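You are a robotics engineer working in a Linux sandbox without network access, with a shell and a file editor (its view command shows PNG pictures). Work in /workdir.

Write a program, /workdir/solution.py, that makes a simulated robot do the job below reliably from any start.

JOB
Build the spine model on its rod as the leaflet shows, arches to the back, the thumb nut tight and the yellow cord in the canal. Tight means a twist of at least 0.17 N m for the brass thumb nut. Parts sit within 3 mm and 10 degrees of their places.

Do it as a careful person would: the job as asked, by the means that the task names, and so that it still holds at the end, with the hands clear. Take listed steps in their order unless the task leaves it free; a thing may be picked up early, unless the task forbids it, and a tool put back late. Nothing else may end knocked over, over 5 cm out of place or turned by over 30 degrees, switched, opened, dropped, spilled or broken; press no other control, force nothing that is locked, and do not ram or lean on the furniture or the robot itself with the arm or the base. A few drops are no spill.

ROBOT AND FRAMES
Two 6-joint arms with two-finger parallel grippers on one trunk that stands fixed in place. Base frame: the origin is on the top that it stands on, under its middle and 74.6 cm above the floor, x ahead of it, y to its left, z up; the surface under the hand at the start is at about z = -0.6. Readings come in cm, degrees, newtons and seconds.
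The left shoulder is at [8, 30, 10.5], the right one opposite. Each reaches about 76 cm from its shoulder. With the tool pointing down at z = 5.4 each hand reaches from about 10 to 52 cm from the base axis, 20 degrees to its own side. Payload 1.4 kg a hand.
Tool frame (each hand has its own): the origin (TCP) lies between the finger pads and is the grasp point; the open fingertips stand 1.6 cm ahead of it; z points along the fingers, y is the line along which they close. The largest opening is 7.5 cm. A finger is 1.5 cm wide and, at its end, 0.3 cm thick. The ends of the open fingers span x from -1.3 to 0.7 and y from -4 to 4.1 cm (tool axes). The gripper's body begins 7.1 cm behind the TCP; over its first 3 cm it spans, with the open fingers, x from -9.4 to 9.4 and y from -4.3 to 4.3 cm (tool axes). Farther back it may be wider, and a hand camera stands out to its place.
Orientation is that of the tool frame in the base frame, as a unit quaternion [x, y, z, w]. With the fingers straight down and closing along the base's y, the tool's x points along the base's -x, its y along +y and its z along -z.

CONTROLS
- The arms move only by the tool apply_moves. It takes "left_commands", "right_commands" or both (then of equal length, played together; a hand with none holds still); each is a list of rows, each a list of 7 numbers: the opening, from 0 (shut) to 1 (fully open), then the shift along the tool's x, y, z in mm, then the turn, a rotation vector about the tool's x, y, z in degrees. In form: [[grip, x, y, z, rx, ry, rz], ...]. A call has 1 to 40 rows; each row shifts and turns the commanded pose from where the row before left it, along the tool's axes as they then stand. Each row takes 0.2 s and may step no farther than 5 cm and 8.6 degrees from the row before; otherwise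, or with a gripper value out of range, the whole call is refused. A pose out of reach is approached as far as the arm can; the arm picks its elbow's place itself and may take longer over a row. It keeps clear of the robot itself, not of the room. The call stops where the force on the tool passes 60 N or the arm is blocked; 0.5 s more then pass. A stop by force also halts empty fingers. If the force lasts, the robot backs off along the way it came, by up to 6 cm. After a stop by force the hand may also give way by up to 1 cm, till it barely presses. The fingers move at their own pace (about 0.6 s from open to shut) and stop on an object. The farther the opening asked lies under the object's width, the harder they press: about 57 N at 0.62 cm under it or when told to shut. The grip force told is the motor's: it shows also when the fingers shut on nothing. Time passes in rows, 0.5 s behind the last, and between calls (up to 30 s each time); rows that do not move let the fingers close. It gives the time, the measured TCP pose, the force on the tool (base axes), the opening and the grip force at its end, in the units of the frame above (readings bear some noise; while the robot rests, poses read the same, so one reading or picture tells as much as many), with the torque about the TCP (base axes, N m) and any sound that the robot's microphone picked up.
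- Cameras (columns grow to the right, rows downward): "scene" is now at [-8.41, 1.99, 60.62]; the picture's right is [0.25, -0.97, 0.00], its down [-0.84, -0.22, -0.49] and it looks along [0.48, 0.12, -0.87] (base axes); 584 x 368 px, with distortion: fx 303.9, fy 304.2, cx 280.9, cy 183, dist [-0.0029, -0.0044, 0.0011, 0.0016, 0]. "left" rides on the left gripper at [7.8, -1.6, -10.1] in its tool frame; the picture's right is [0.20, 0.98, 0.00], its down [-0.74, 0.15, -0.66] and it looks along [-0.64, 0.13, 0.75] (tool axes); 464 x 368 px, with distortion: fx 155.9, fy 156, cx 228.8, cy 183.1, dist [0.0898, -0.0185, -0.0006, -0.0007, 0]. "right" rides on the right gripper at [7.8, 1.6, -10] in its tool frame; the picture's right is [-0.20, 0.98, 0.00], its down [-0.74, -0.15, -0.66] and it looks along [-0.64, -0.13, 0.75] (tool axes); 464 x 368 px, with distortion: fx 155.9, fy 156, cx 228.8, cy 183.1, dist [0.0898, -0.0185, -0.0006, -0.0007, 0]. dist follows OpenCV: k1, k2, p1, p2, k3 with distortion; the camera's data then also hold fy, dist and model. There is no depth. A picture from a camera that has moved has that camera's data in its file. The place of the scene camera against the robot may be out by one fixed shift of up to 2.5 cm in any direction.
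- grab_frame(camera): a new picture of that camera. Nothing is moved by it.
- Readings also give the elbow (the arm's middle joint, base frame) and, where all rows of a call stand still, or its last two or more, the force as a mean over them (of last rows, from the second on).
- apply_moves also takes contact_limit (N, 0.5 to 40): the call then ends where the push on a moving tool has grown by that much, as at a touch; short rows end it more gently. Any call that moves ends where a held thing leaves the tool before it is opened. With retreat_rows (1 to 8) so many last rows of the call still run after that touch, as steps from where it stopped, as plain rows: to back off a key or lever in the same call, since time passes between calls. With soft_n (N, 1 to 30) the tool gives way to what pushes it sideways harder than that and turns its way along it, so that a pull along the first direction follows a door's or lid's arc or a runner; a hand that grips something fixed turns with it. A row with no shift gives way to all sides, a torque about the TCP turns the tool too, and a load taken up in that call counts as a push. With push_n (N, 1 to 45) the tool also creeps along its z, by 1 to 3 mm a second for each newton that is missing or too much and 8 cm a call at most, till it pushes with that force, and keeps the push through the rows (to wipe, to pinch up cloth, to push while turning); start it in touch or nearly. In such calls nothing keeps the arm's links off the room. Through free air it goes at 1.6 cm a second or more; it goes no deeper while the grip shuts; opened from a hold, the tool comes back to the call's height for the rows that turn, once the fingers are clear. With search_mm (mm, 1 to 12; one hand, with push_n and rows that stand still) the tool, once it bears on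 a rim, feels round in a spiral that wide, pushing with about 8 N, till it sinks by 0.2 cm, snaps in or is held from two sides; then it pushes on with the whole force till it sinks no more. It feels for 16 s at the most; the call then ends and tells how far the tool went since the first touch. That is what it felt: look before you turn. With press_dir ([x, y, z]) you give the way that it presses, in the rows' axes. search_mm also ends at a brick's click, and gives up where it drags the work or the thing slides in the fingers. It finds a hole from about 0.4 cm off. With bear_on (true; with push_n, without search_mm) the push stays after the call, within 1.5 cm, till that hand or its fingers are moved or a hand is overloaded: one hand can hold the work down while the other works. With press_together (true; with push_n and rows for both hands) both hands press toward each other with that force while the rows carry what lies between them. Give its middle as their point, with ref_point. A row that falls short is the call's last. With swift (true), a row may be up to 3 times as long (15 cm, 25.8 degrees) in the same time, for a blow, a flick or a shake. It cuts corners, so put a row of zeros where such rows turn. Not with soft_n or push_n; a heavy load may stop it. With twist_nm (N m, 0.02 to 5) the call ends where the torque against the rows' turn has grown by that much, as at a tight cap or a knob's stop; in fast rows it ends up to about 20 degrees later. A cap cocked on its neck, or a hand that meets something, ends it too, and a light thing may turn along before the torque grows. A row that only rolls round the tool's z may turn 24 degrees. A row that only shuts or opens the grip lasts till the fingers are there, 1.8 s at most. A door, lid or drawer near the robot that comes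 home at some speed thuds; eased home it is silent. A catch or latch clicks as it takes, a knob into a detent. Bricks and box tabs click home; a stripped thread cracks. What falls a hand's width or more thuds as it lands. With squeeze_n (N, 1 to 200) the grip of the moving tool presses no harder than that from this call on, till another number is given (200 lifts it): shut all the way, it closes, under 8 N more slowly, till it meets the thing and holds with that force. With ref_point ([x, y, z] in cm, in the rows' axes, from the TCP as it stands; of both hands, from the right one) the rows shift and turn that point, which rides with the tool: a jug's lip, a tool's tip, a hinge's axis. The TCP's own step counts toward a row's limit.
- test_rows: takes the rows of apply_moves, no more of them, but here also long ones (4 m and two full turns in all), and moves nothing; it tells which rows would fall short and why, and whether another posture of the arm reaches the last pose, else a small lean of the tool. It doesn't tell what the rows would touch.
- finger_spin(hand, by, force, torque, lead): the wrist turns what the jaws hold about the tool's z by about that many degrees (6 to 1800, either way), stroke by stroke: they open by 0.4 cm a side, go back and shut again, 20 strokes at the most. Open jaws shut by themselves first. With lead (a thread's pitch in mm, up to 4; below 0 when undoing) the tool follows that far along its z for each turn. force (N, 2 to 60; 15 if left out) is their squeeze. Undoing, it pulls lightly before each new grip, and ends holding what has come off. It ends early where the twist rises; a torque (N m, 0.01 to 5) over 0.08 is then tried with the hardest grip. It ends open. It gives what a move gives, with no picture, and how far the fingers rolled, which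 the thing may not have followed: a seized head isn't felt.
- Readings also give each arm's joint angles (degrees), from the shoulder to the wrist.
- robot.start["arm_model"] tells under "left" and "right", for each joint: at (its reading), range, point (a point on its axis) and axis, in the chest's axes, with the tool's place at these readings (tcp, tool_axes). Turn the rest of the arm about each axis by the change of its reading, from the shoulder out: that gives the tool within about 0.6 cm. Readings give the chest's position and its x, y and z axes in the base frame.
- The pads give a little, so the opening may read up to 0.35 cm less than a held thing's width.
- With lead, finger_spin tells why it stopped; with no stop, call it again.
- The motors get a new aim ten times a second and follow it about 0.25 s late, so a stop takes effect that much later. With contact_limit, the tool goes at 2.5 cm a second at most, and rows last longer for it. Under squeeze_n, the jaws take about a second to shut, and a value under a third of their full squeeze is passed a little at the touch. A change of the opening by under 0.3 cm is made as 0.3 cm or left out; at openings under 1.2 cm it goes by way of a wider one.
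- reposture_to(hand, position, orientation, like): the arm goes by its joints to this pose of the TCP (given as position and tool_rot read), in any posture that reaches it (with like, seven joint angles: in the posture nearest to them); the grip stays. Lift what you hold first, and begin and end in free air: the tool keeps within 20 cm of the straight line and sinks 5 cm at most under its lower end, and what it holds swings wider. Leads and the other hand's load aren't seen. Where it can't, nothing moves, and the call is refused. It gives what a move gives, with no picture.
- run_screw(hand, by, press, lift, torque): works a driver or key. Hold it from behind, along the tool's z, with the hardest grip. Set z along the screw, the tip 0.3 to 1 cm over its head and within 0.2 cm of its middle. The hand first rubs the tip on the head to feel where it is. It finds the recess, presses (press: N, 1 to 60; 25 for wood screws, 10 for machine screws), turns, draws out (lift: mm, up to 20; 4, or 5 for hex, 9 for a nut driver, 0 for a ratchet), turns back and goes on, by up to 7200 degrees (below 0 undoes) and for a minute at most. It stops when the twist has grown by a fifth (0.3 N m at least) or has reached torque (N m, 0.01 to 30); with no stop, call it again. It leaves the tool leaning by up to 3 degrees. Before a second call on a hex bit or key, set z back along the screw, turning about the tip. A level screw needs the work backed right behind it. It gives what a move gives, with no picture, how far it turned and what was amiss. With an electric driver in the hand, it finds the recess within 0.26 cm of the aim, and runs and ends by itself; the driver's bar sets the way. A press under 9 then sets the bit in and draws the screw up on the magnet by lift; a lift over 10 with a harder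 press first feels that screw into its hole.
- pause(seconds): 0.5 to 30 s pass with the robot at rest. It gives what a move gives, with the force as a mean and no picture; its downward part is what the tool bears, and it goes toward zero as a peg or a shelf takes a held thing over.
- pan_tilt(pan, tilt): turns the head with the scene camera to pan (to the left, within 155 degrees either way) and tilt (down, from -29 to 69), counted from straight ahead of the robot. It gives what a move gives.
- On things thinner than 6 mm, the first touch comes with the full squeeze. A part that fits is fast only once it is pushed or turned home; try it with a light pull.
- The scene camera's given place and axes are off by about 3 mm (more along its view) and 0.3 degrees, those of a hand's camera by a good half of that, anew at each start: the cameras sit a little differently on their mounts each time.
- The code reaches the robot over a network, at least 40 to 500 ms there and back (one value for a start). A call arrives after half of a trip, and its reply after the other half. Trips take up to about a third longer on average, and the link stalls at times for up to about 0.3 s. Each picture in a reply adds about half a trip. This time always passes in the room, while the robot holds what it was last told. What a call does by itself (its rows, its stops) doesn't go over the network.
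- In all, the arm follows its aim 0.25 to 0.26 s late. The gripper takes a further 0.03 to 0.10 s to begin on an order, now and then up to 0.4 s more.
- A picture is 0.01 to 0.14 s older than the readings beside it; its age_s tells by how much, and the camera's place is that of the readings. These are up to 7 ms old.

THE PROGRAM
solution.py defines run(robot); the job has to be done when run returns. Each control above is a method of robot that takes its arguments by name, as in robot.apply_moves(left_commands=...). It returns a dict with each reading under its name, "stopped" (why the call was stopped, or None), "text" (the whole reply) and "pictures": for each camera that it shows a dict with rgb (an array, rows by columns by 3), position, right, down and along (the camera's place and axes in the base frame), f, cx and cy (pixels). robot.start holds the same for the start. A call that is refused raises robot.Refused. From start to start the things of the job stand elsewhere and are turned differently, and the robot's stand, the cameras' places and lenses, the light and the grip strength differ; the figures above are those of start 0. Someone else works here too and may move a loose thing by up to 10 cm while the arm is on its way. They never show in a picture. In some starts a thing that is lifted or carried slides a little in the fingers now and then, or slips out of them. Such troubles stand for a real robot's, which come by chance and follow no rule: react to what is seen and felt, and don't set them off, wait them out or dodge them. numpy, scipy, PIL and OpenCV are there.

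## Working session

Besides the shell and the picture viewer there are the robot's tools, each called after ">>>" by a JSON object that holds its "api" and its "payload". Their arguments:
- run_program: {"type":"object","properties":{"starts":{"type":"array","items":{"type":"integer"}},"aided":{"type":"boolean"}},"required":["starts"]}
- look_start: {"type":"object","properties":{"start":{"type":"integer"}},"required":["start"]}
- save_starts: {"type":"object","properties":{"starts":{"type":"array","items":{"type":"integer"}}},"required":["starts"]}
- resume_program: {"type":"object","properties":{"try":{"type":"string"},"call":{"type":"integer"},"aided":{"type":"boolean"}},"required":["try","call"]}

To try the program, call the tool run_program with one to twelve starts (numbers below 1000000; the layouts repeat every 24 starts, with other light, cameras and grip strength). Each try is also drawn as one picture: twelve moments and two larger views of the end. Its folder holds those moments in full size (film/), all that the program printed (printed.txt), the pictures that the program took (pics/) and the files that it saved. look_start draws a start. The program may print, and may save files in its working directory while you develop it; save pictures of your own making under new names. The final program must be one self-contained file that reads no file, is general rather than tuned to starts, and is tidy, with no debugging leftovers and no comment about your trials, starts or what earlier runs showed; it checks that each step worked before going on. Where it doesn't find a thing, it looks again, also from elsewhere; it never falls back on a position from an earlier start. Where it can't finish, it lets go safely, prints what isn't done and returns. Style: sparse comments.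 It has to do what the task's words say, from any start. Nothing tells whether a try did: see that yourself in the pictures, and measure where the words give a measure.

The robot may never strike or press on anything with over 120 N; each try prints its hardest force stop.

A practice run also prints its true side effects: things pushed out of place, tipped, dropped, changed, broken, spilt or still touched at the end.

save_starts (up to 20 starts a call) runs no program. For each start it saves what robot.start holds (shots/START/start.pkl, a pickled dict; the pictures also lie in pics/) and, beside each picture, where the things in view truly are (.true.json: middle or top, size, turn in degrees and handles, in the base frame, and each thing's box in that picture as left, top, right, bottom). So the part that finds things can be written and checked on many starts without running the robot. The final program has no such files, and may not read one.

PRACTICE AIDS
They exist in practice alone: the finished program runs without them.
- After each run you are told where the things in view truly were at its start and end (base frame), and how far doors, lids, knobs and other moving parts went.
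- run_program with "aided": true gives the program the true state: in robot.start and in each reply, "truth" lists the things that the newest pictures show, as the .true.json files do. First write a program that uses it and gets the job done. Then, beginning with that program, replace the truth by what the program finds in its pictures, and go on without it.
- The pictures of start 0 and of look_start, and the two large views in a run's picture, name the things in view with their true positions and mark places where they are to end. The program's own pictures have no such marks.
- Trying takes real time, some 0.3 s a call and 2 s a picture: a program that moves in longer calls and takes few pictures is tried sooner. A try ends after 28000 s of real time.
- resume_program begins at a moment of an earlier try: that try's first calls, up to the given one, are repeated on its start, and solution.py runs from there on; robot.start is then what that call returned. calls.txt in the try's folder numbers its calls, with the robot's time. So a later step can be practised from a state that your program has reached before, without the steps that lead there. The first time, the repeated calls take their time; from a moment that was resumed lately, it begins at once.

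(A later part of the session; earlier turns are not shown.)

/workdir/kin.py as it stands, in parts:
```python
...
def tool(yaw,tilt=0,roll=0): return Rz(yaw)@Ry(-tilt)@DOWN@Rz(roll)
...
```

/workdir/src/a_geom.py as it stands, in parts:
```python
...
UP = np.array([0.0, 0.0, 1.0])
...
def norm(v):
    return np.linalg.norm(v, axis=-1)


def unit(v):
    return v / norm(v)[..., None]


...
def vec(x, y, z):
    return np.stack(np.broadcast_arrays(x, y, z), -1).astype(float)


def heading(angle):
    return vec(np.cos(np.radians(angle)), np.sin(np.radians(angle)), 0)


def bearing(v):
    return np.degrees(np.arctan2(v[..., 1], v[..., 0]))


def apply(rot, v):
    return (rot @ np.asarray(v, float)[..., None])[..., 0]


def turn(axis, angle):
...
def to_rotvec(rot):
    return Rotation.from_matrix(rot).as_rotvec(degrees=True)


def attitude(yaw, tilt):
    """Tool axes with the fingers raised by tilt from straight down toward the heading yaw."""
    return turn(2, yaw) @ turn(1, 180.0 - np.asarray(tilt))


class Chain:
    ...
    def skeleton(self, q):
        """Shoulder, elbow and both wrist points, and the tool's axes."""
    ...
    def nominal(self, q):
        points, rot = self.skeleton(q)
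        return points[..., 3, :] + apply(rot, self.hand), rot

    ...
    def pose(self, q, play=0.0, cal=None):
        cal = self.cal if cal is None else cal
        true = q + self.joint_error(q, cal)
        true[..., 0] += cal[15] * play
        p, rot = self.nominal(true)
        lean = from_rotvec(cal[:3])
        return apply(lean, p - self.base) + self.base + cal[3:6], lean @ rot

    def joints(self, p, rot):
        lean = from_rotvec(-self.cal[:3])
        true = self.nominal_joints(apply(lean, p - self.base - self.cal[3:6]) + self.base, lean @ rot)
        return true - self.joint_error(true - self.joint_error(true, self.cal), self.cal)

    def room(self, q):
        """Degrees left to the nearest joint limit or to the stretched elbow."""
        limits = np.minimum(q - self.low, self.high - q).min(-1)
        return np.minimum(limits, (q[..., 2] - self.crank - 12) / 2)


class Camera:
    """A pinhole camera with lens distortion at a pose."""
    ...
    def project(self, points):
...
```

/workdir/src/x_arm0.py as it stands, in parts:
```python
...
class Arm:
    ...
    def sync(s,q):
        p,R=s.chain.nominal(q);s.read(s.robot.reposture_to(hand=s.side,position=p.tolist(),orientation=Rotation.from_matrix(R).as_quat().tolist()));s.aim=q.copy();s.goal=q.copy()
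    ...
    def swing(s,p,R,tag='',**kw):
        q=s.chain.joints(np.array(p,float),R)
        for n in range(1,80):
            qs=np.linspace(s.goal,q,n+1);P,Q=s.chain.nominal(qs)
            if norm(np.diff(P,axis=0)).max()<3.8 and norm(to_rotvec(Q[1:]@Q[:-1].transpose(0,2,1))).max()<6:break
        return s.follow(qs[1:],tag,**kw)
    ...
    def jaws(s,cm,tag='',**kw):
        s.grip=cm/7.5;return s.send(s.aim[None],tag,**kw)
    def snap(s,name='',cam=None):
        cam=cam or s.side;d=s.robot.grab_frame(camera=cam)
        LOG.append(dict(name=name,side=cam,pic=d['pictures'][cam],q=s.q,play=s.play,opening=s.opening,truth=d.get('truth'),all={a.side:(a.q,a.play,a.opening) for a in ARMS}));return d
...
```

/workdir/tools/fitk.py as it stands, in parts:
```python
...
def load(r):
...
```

>>> {"api": "run_program", "payload": {"starts": [11], "aided": true}}

```text
start 11: the program ran to its end; ended at 209 s after 157 calls; force stops 0; side effects: spine stand is still touched; picture: runs/007_start11/film.png
truly, at the start (base frame, cm): spinal disc middle [21.2, -10.0, -0.1], turned -29.0 degrees; red tipped vertebra middle [41.5, 21.5, 0.8], turned -84.0 degrees; spinal disc middle [45.1, -21.2, -0.1], turned 75.0 degrees; orange tipped vertebra middle [11.4, 13.5, 0.8], turned 126.0 degrees; yellow tipped vertebra middle [26.0, 25.5, 0.8], turned -125.0 degrees; spinal disc middle [37.2, -29.9, -0.1], turned -5.0 degrees; green tipped vertebra middle [41.0, 9.7, 0.7], turned -63.0 degrees; spinal disc middle [21.0, -23.5, -0.1], turned -42.0 degrees; blue tipped vertebra middle [40.0, 35.5, 0.7], turned -109.0 degrees; spinal disc middle [49.3, -12.6, -0.1], turned 71.0 degrees; purple tipped vertebra middle [18.0, 1.3, 0.6], turned -98.0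 degrees; black collar middle [35.0, -39.7, 0.0], turned -14.0 degrees; spinal cord model middle [50.6, -32.0, 0.3], turned 148.0 degrees; brass thumb nut middle [28.6, -23.8, 0.2], turned -179.0 degrees; cord holder middle [45.9, -47.4, 3.4], turned -88.0 degrees; leaflet middle [58.7, 17.6, 12.8], turned -91.0 degrees
truly, at the end (base frame, cm): spinal disc middle [21.2, -10.0, -0.1], turned -29.0 degrees; red tipped vertebra middle [41.5, 21.5, 0.8], turned -84.0 degrees; spinal disc middle [45.1, -21.2, -0.1], turned 75.0 degrees; orange tipped vertebra middle [11.4, 13.5, 0.8], turned 126.0 degrees; spinal disc middle [15.8, -36.0, -0.1], turned 131.0 degrees; yellow tipped vertebra middle [26.0, 25.5, 0.8], turned -125.0 degrees; spinal disc middle [37.2, -29.9, -0.1], turned -5.0 degrees; green tipped vertebra middle [40.5, 10.4, 0.7], turned -76.0 degrees; spinal disc middle [21.0, -23.5, -0.1], turned -42.0 degrees; blue tipped vertebra middle [40.0, 35.5, 0.7], turned -109.0 degrees; spinal disc middle [49.3, -12.6, -0.1], turned 71.0 degrees; purple tipped vertebra middle [18.0, 1.3, 0.6], turned -98.0 degrees; black collar middle [35.0, -39.7, 0.0], turned -14.0 degrees; spinal cord model middle [50.6, -32.0, 0.3], turned 148.0 degrees; brass thumb nut middle [27.4, -20.6, 0.2], turned -174.0 degrees; spine stand middle [39.4, -2.4, 13.5], turned -54.0 degrees
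```

```bash
cd /workdir; grep -v '^ *$' runs/007_start11/printed.txt | sed 's/lag.*F/F/; s/ T .*//; s/  */ /g' | cut -c1-200 | sed -n '1,6p;46,70p'; grep '!!' runs/007_start11/printed.txt | cut -c1-300
```

```text
6 l blue t p [39.9 35.58 5.72] e [-0.1 0.08 0.02] [-0.1 -0.1 0. ] F [-3.7 1.7 -1.1]
8 l blue t p [39.99 35.61 5.56] e [-0.01 0.11 -0.14] [ 0.2 0.2 -0.1] F [3. 0.6 0.2]
11 l blue t p [40.15 35.47 5.45] e [ 0.15 -0.03 -0.25] [ 0.1 0.1 -0.1] F [2. 1.9 0.8]
14 l blue t p [39.84 35.48 5.72] e [-0.16 -0.02 0.02] [ 0.2 0.2 -0.4] F [-3.3 1.4 -1.6]
17 l blue t p [39.87 35.55 5.84] e [-0.13 0.05 0.14] [ 0.1 0.1 -0.1] F [-2.9 -1.4 -0.4]
24 l red ti p [41.4 21.55 5.96] e [-0.1 0.05 0.16] [-0. 0.1 -0.2] F [-3.7 2.4 -1.2]
130 r brass p [ 26.37 -25.95 2.51] e [-2.23 -2.15 -1.69] [ 1.7 15.5 -17.1] F [ 0.1 -0.9 -1.5]
133 r brass p [ 28.61 -25.87 1.77] e [-1.92 -2.6 -1.93] [ 2.3 15.5 -17.5] F [1.3 0.8 1. ]
136 r brass p [ 25.81 -25.98 2.93] e [-1.83 -1.92 -1.27] [ 1.5 14.9 -17.4] F [-3.3 -0.5 0.3]
139 r brass p [ 27.45 -25.36 2.41] e [-1.64 -2.43 -1.79] [ 1.7 15.3 -18.1] F [ 1.7 -0.8 0.2]
143 r spinal p [ 42.13 -37.97 0.68] e [-10.47 -5.88 -3.62] [ 3.5 23.6 -15.4] F [-17.6 12. 26.7]
146 r spinal p [ 43.25 -38.61 0.71] e [-8.35 -6.57 -3.59] [ 4.6 20.1 -15.2] F [-7.8 4.2 10.8]
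148 r spinal p [ 41.52 -36.13 1.58] e [-9.69 -3.33 -2.72] [ 12.3 23.3 -11.1] F [-4.6 5.8 17.8]
152 r spinal p [ 42.37 -39.04 1.21] e [-9.16 -7.42 -4.09] [ 2.5 22.7 -19.4] F [-7.7 4.4 11.6]
157 r stand p [ 30.58 -18.73 10.07] e [ 2.71 -2.95 -1.93] [ 1.5 15. -17.5] F [-2.5 -1.6 -1.2]
159 r stand p [ 28.41 -14.04 11.57] e [ 3.11 -5.34 -0.43] [ -4.1 17.9 -19. ] F [ -5.3 -11.6 2.7]
 !! None ['the right forearm leant on something, up to 31 N']
161 r stand p [ 33.53 -10.3 10.16] e [ 5.69 -4.68 0.16] [ 2.1 15.1 -17.5] F [-2.5 -7.1 3.5]
 !! None ['the right forearm leant on something, up to 17 N']
163 r stand p [ 35.5 -13.12 11.25] e [ 5.2 -4.42 -2.75] [ 1.6 15.3 -17.9] F [2.8 3. 1.3]
165 r stand p [ 37.14 -13.25 19.2 ] e [ 6.84 -4.55 -2.8 ] [ 1.7 15.2 -17.5] F [-2.1 -2.4 -1.6]
166 r stand p [ 43.01 -15.56 25.92] e [ 8.68 -6.51 -4.08] [ 2. 14.9 -17.7] F [-3. -1.9 -3.4]
 !! None ['right hand out of reach, approached as far as the arm can: row 3 (row 3: joint 4 at its end (1 is at the shoulder); short by 0.3 cm and 3.0 degrees)']
167 r stand p [ 44.06 -15.51 25.66] e [ 7.76 -6.81 -4.34] [ 1.2 10.4 -30. ] F [ 0.6 -0.6 0.4]
169 r stand p [ 46.95 -15.38 25.64] e [ 8.19 -8.4 -5.36] [ 0.7 11.4 -30.1] F [2.7 1.5 1.9]
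171 r stand p [ 42.25 -16.38 25.66] e [ 6.95 -5.95 -4.34] [ 0.6 11. -30.2] F [3.1 0.6 2.2]
172 r stand p [ 37.71 -19.1 18.18] e [ 3.46 -4.76 -3.82] [ 0.4 10.8 -30.3] F [-0.1 0.7 1. ]
174 r stand p [ 35.96 -19.98 8.43] e [ 0.88 -4.39 -3.57] [ 0.7 10.7 -30.4] F [-0.3 -0.2 1.9]
176 r stand p [ 33.41 -23.17 9.48] e [-0.98 -3.64 -3.52] [ 0.4 11.5 -30.2] F [-4.6 -1.5 -2.2]
184 l grip p [ 4.29 4.09 23.48] e [-14.71 -0.91 -0.52] [ 2.1 -15.2 -33.2] F [-0.4 -0.4 0.6]
186 l grip p [ 8. 0.73 25.08] e [-16. -3.27 0.08] [ 2.5 -15.2 -32.2] F [-2.1 1.1 -2.6]
   !! None ["left hand out of reach, approached as far as the arm can: row 8 (row 8: the arm would meet the robot's body; short by 0.1 cm and 5.0 degrees)"]
   !! None ["left hand out of reach, approached as far as the arm can: row 32 (row 32: the arm would meet the robot's body; short by 0.6 cm and 3.0 degrees)"]
   !! None ["left hand out of reach, approached as far as the arm can: row 8 (row 8: the arm would meet the robot's body; short by 1.1 cm and 6.0 degrees)"]
   !! None ["left hand out of reach, approached as far as the arm can: row 4 (row 4: the arm would meet the robot's body; short by 0.1 cm and 6.0 degrees)"]
   !! None ["left hand out of reach, approached as far as the arm can: row 2 (row 2: the arm would meet the robot's body; short by 0.5 cm and 4.0 degrees)"]
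   !! None ["right hand out of reach, approached as far as the arm can: row 8 (row 8: the arm would meet the robot's body; short by 0.3 cm and 5.0 degrees)"]
   !! None ['the right forearm leant on something, up to 5 N']
   !! None ['the right forearm leant on something, up to 31 N']
   !! None ['the right forearm leant on something, up to 17 N']
   !! None ['right hand out of reach, approached as far as the arm can: row 3 (row 3: joint 4 at its end (1 is at the shoulder); short by 0.3 cm and 3.0 degrees)']
```

View /workdir/runs/007_start11/film.png

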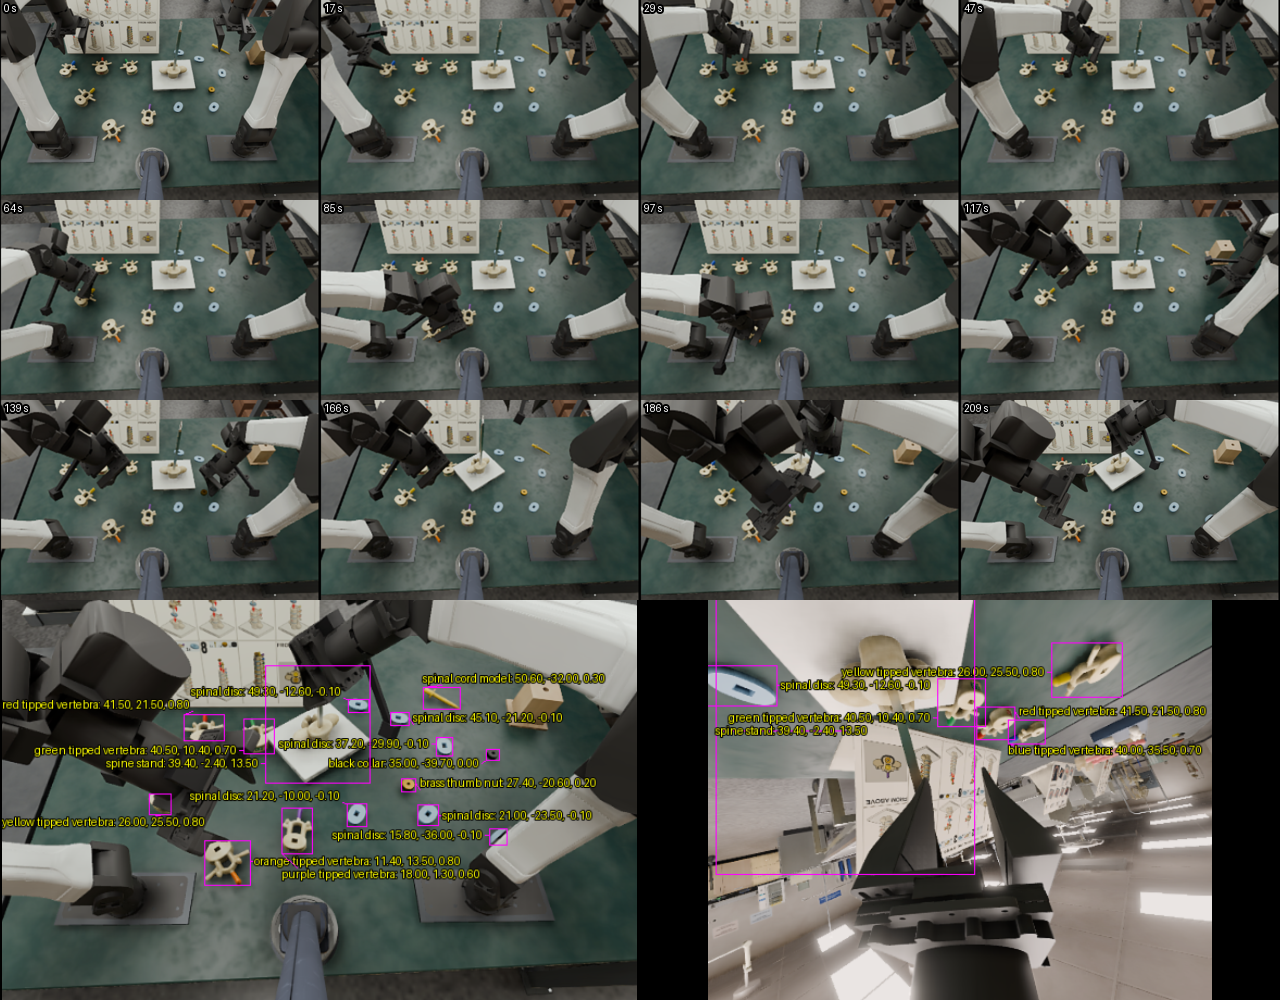

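```bash
cd /workdir; cat > tools/w.py <<'E'
import sys,pickle,json,glob,os,time
sys.path.insert(0,'/workdir/src')
from a_geom import *
np.set_printoptions(suppress=True,precision=2,linewidth=170)
def mont(ims,cols,out='v/a.png'):
    H=max(i.shape[0] for i in ims);W=max(i.shape[1] for i in ims)
    M=np.zeros(((len(ims)+cols-1)//cols*H,cols*W,3),np.uint8)
    for k,i in enumerate(ims):
        if i.ndim==2:i=np.dstack([i]*3)
        M[k//cols*H:k//cols*H+i.shape[0],k%cols*W:k%cols*W+i.shape[1]]=i
    cv2.imwrite(out,M[:,:,::-1])
def warp(cam,P,img=None):
    uv=cam.project(P).astype(np.float32);return cv2.remap(cam.rgb if img is None else img,uv[...,0],uv[...,1],cv2.INTER_CUBIC)
def ld(f):return pickle.load(open(f,'rb'))
E
python3 - <<'E'
import sys;sys.path.insert(0,'tools')
from w import *
ims=[]
for s in (11,4,18,16):
    d=ld(f'shots/{s}/start.pkl');c=Camera(d['pictures']['scene']);t=json.load(open(f'shots/{s}/pics/000_scene.true.json'))['things'];z=t[0]['foot_top_z'][0]
    X,Y=np.meshgrid(90-np.arange(480)/4,100-np.arange(800)/4,indexing='ij');im=warp(c,vec(X,Y,z))
    im[::40,::4]=255;im[::4,::40]=255;im[360,:]=(255,255,0);im[:,400]=(255,255,0)
    for a in t:
        cv2.circle(im,(int((100-a['centre'][1])*4),int((90-a['centre'][0])*4)),2,(255,0,0),-1)
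        if a['size'][0]>7.9 and a['size'][2]>5:
            P=np.array(a['centre'])+apply(turn(2,a['yaw']),np.array([[1,1,0],[1,-1,0],[-1,-1,0],[-1,1,0]])*a['size']/2);cv2.polylines(im,[np.int32(np.c_[100-P[:,1],90-P[:,0]]*4)],True,(255,0,0))
    ims.append(im)
mont(ims,2)
E
```

```text
(no output)
```

View /workdir/v/a.png

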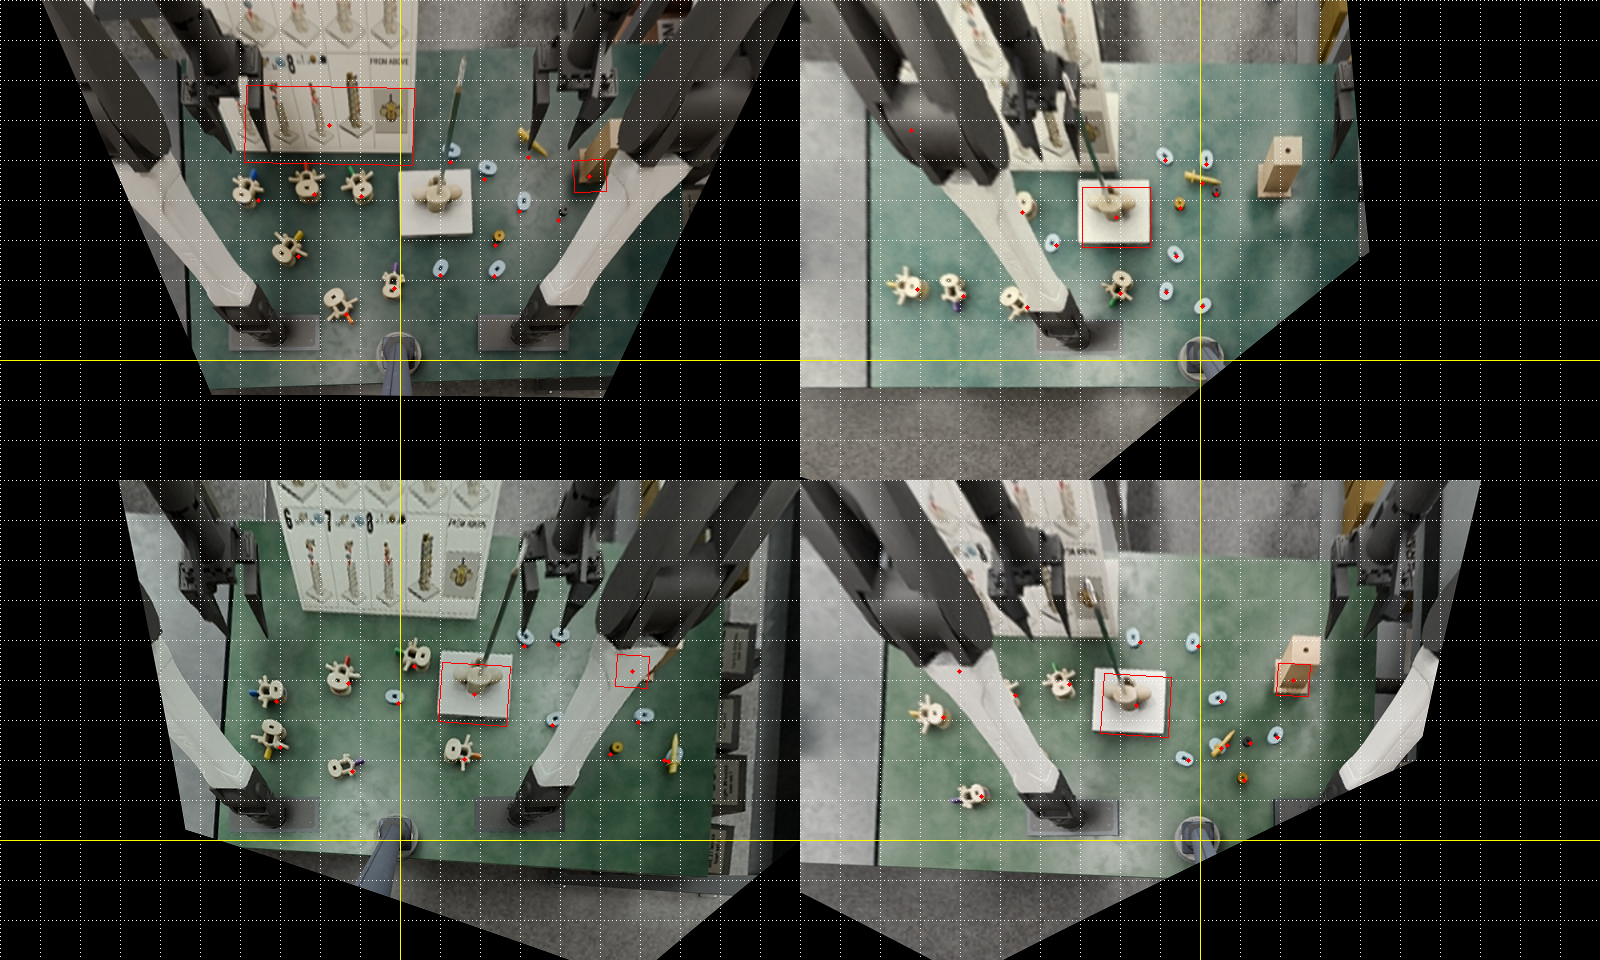

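```bash
cd /workdir
cat > src/b_space.py <<'E'


class Trouble(Exception):
    """A step did not go as planned; the caller may look again and retry."""


def block(centre, top, yaw=0.0, half=(0.0, 0.0), radius=0.0):
    """An upright obstacle: a rectangle with rounded corners that rises to top."""
    return [centre[0], centre[1], yaw, half[0], half[1], radius, top]


def block_distance(points, blocks):
    x, y, yaw, a, b, radius, top = np.array(blocks, np.float32).T
    points = points.astype(np.float32)
    dx, dy = points[..., :1] - x, points[..., 1:2] - y
    c, s = np.cos(np.radians(yaw)), np.sin(np.radians(yaw))
    u, v = np.maximum(abs(c * dx + s * dy) - a, 0), np.maximum(abs(c * dy - s * dx) - b, 0)
    side, above = np.sqrt(u * u + v * v) - radius, points[..., 2:] - top
    outside = np.sqrt(np.maximum(side, 0) ** 2 + np.maximum(above, 0) ** 2)
    return (outside + np.minimum(np.maximum(side, above), 0)).min(-1)


def finger_balls(opening):
    half = opening / 2
    shape = [(-0.1, 0.15, 1.1, 0.45), (-0.4, 0.3, 0.2, 0.75), (-1.0, 0.5, -1.0, 1.1),
             (-0.8, 0.9, -3.0, 1.3), (-3.0, 0.9, -3.0, 1.4),
             (-1.0, 1.2, -5.5, 1.7), (-4.2, 1.2, -5.5, 1.8), (-7.5, 1.2, -6.6, 1.7)]
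    return np.array([(x, s * (half + y), z, r) for x, y, z, r in shape for s in (-1, 1)])


def hand_balls(mirror):
    rails = [(x, y, -8.4, 1.8) for x in (-1.2, -4.4, -7.7) for y in (-3, 0, 3)]
    motor = [(-4.4, 0, -11.5, 3.2), (-4.4, 0, -16.0, 3.5)]
    camera = [(x, -mirror * y, -11.2, r) for x, y, r in ((0.5, 0.7, 0.9), (3, 1.0, 0.9), (5.5, 1.3, 0.9))]
    return np.array(rails + motor + camera + [(8.55, -mirror * 1.75, -10.9, 1.7)])


class Body:
    """An arm as a set of balls, the hand's first."""

    ARM_RADII = np.array([3.8, 4.6, 3.8, 3.5, 3.5, 4.5, 5.5, 4.2, 3.8, 3.8])

    def __init__(self, chain, opening, load=None):
        self.chain = chain
        self.load = np.zeros((0, 4)) if load is None else load
        self.tool = np.vstack([self.load, finger_balls(opening), hand_balls(chain.mirror)])
        self.radii = np.r_[self.tool[:, 3], self.ARM_RADII]

    def centres(self, q):
        p, rot = self.chain.pose(q)
        hand = p[..., None, :] + self.tool[:, :3] @ np.swapaxes(rot, -1, -2)
        shoulder, elbow, knuckle, wrist = np.moveaxis(self.chain.skeleton(q)[0], -2, 0)
        across = heading(90 - self.chain.mirror * q[..., 0])
        motor = wrist + 6.0 * np.cross(unit(wrist - knuckle), across)
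        arm = ([motor] + [knuckle + t * (elbow - knuckle) for t in np.linspace(0, 1, 6)]
               + [elbow + t * (shoulder - elbow) for t in (0.25, 0.5, 0.75)])
        return np.concatenate([hand, np.stack(arm, -2)], -2)

    def clearance(self, q, blocks, table, others=None):
        """The least gap to the table, the blocks, the robot's own frame and the other arm."""
        c, r, n = self.centres(q), self.radii, len(self.tool)
        gaps = [(block_distance(c, blocks) - r).min(-1),
                (c[..., 2] - r - table)[..., len(self.load) + 6:].min(-1)]
        base = self.chain.base
        frame = [block((0, 0), 3.0, radius=5.5), block((-2, 0), 75.0, half=(2, 0), radius=3.5)]
        for foot in (base, base * [1, -1, 1]):
            frame += [block(foot, 14.5, radius=5.0), block(foot, 1.0, half=(3.8, 10.2))]
        gaps.append((block_distance(c[..., :-2, :], frame) - r[:-2]).min(-1) - 0.3)
        gaps.append((norm(c[..., :n, None, :] - c[..., None, -6:, :]) - r[:n, None] - r[-6:]).min((-1, -2)) - 0.5)
        if others is not None:
            gaps.append((norm(c[..., ::2, None, :] - others[:, :3]) - r[::2, None] - others[:, 3]).min((-1, -2)) - 4)
        return np.min(gaps, 0)
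E
cat > e5.py <<'E'
def main(robot,L,R):
    import re
    tr=robot.start['truth']
    L.sync(L.chain.joints(vec(28,36,20),attitude(10,25)));R.sync(R.chain.joints(vec(30,-30,16),attitude(0,15)))
    rng=np.random.default_rng(0);out=[];t0=time.time()
    for A in (L,R):
      B=Body(A.chain,7.5);n=0
      while n<70:
        p=vec(rng.uniform(0,28),A.chain.mirror*rng.uniform(-5,55),rng.uniform(1,25) if n%3==0 else 1.5);q=A.chain.joints(p,attitude(bearing(p-A.chain.base)+rng.uniform(-100,100),rng.uniform(-30,50)))
        if A.chain.room(q)<2 or not -4<B.clearance(q,[block((200,0),0)],-20)<.5:continue
        qs=np.linspace(A.aim,q,41);p,Q=A.chain.nominal(qs);Rt=Q[:-1].transpose(0,2,1)
        rows=np.c_[np.ones(40),10*apply(Rt,np.diff(p,axis=0)),to_rotvec(Rt@Q[1:])];n+=1
        out.append((A.side,qs,robot.test_rows(**{A.side+'_commands':rows.tolist()})['text']))
    pickle.dump(out,open('T.pkl','wb'));print('test time',time.time()-t0)
    blocks=[block((36.3,-8.7),27,radius=1),block((36.3,-8.7),5,radius=6),block((36.3,-8.7),1,half=(7.5,8.5)),block((45.9,-47.4),7.5,half=(4,4))]
    def go(A,p,T,name):
        q=A.chain.joints(np.array(p,float),T)
        if A.chain.room(q)<3 or Body(A.chain,7.5).clearance(np.linspace(A.goal,q,30),blocks,-.5).min()<1.5:print('skip',name,p);return
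        A.swing(p,T,name[:6],hold=1)
        if abs(A.q-q).max()>2:A.sync(A.q)
        if name:A.snap(name)
    def around(A,t,views):
        c=np.array(t['centre']);az=bearing(c-A.chain.base)
        for dy,ti,h,back in views:go(A,c+UP*h+heading(az+dy)*back,attitude(az+dy,ti),t['name'])
    for t in tr:
        if t['name'] in('brass thumb nut','black collar') or t['centre'][:2]==[37.2,-29.9]:around(R,t,[(-50,0,4,0),(0,35,3.5,2),(0,-20,4,-1),(45,20,4,1)])
    go(R,[40,-30,10],attitude(0,20),'')
    around(R,[t for t in tr if 'cord model' in t['name']][0],[(0,35,4,2),(0,5,4,1),(-30,25,4,1),(25,15,5,1)])
    go(R,[29,-28,15],attitude(10,25),'')
    rod=vec(36.3,-8.7,0)
    for yaw,ti,z,back in ((40,10,12,14),(0,15,12,13),(-20,30,10,10),(0,45,14,6),(0,45,22,6),(10,45,30,2),(35,35,30,0),(35,50,31,-3),(60,45,30,2),(70,45,22,6),(80,40,12,7),(80,15,13,14)):
        go(R,rod+UP*z-back*heading(yaw),attitude(yaw,ti),'stand')
    go(R,[28,-25,20],attitude(20,35),'')
    go(R,[24,-8,20],attitude(20,45),'')
    for p,yaw,ti in (([19,6,27],-70,45),([24,6,28],-95,45),([27,5,29],-105,55)):go(L,p,attitude(yaw,ti),'gripper')
    go(L,[20,6,27],attitude(-70,45),'')
    for o in (6,4.4,3,2.2,1.2,0):R.jaws(o,'jaw');L.jaws(o);R.snap('jaws');L.snap('jaws')
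E
cat src/a_geom.py src/b_space.py src/x_arm0.py e5.py > solution.py; python3 - <<'E'
import pickle
for s in range(24):
    d=pickle.load(open(f'/workdir/shots/{s}/start.pkl','rb'));print(s,[round(x) for x in d['left_position']+d['right_position']],end='; ')
E
```

```text
0 [39, 30, 12, 39, -30, 12]; 1 [40, 30, 12, 40, -29, 13]; 2 [40, 29, 11, 23, -51, 12]; 3 [40, 29, 11, 40, -29, 12]; 4 [40, 30, 11, 40, -29, 12]; 5 [40, 29, 11, 40, -30, 12]; 6 [40, 30, 11, 40, -30, 12]; 7 [40, 29, 10, 40, -30, 12]; 8 [40, 30, 11, 40, -29, 12]; 9 [40, 30, 11, 40, -30, 12]; 10 [40, 30, 11, 40, -30, 12]; 11 [40, 29, 11, 40, -30, 12]; 12 [40, 30, 11, 39, -29, 12]; 13 [40, 30, 11, 40, -29, 12]; 14 [40, 29, 11, 40, -29, 12]; 15 [40, 30, 11, 21, -51, 12]; 16 [40, 29, 12, 40, -30, 12]; 17 [40, 29, 11, 40, -30, 12]; 18 [40, 30, 11, 40, -30, 12]; 19 [40, 29, 11, 40, -30, 12]; 20 [40, 30, 12, 40, -30, 12]; 21 [40, 30, 11, 40, -30, 12]; 22 [40, 29, 11, 40, -30, 12]; 23 [39, 30, 11, 40, -30, 12]; 
```

>>> {"api": "run_program", "payload": {"starts": [11], "aided": true}}

```text
start 11: the program ran to its end; ended at 108 s after 227 calls; force stops 0; side effects: none; picture: runs/008_start11/film.png
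truly, at the start (base frame, cm): spinal disc middle [21.2, -10.0, -0.1], turned -29.0 degrees; red tipped vertebra middle [41.5, 21.5, 0.8], turned -84.0 degrees; spinal disc middle [45.1, -21.2, -0.1], turned 75.0 degrees; orange tipped vertebra middle [11.4, 13.5, 0.8], turned 126.0 degrees; yellow tipped vertebra middle [26.0, 25.5, 0.8], turned -125.0 degrees; spinal disc middle [37.2, -29.9, -0.1], turned -5.0 degrees; green tipped vertebra middle [41.0, 9.7, 0.7], turned -63.0 degrees; spinal disc middle [21.0, -23.5, -0.1], turned -42.0 degrees; blue tipped vertebra middle [40.0, 35.5, 0.7], turned -109.0 degrees; spinal disc middle [49.3, -12.6, -0.1], turned 71.0 degrees; purple tipped vertebra middle [18.0, 1.3, 0.6], turned -98.0 degrees; black collar middle [35.0, -39.7, 0.0], turned -14.0 degrees; spinal cord model middle [50.6, -32.0, 0.3], turned 148.0 degrees; brass thumb nut middle [28.6, -23.8, 0.2], turned -179.0 degrees; cord holder middle [45.9, -47.4, 3.4], turned -88.0 degrees; leaflet middle [58.7, 17.6, 12.8], turned -91.0 degrees
truly, at the end (base frame, cm): spinal disc middle [21.2, -10.0, -0.1], turned -29.0 degrees; red tipped vertebra middle [41.5, 21.5, 0.8], turned -84.0 degrees; spinal disc middle [45.1, -21.2, -0.1], turned 75.0 degrees; orange tipped vertebra middle [11.4, 13.5, 0.8], turned 126.0 degrees; spinal disc middle [15.8, -36.0, -0.1], turned 131.0 degrees; yellow tipped vertebra middle [26.0, 25.5, 0.8], turned -125.0 degrees; spinal disc middle [37.2, -29.9, -0.1], turned -5.0 degrees; green tipped vertebra middle [41.0, 9.7, 0.7], turned -63.0 degrees; spinal disc middle [21.0, -23.5, -0.1], turned -42.0 degrees; blue tipped vertebra middle [40.0, 35.5, 0.7], turned -109.0 degrees; spinal disc middle [49.3, -12.6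, -0.1], turned 71.0 degrees; purple tipped vertebra middle [18.0, 1.3, 0.6], turned -98.0 degrees; black collar middle [35.0, -39.7, 0.0], turned -14.0 degrees; spinal cord model middle [50.9, -32.6, 0.3], turned 150.0 degrees; brass thumb nut middle [28.6, -23.8, 0.2], turned -179.0 degrees; spine stand middle [36.3, -8.7, 13.2], turned -88.0 degrees
```

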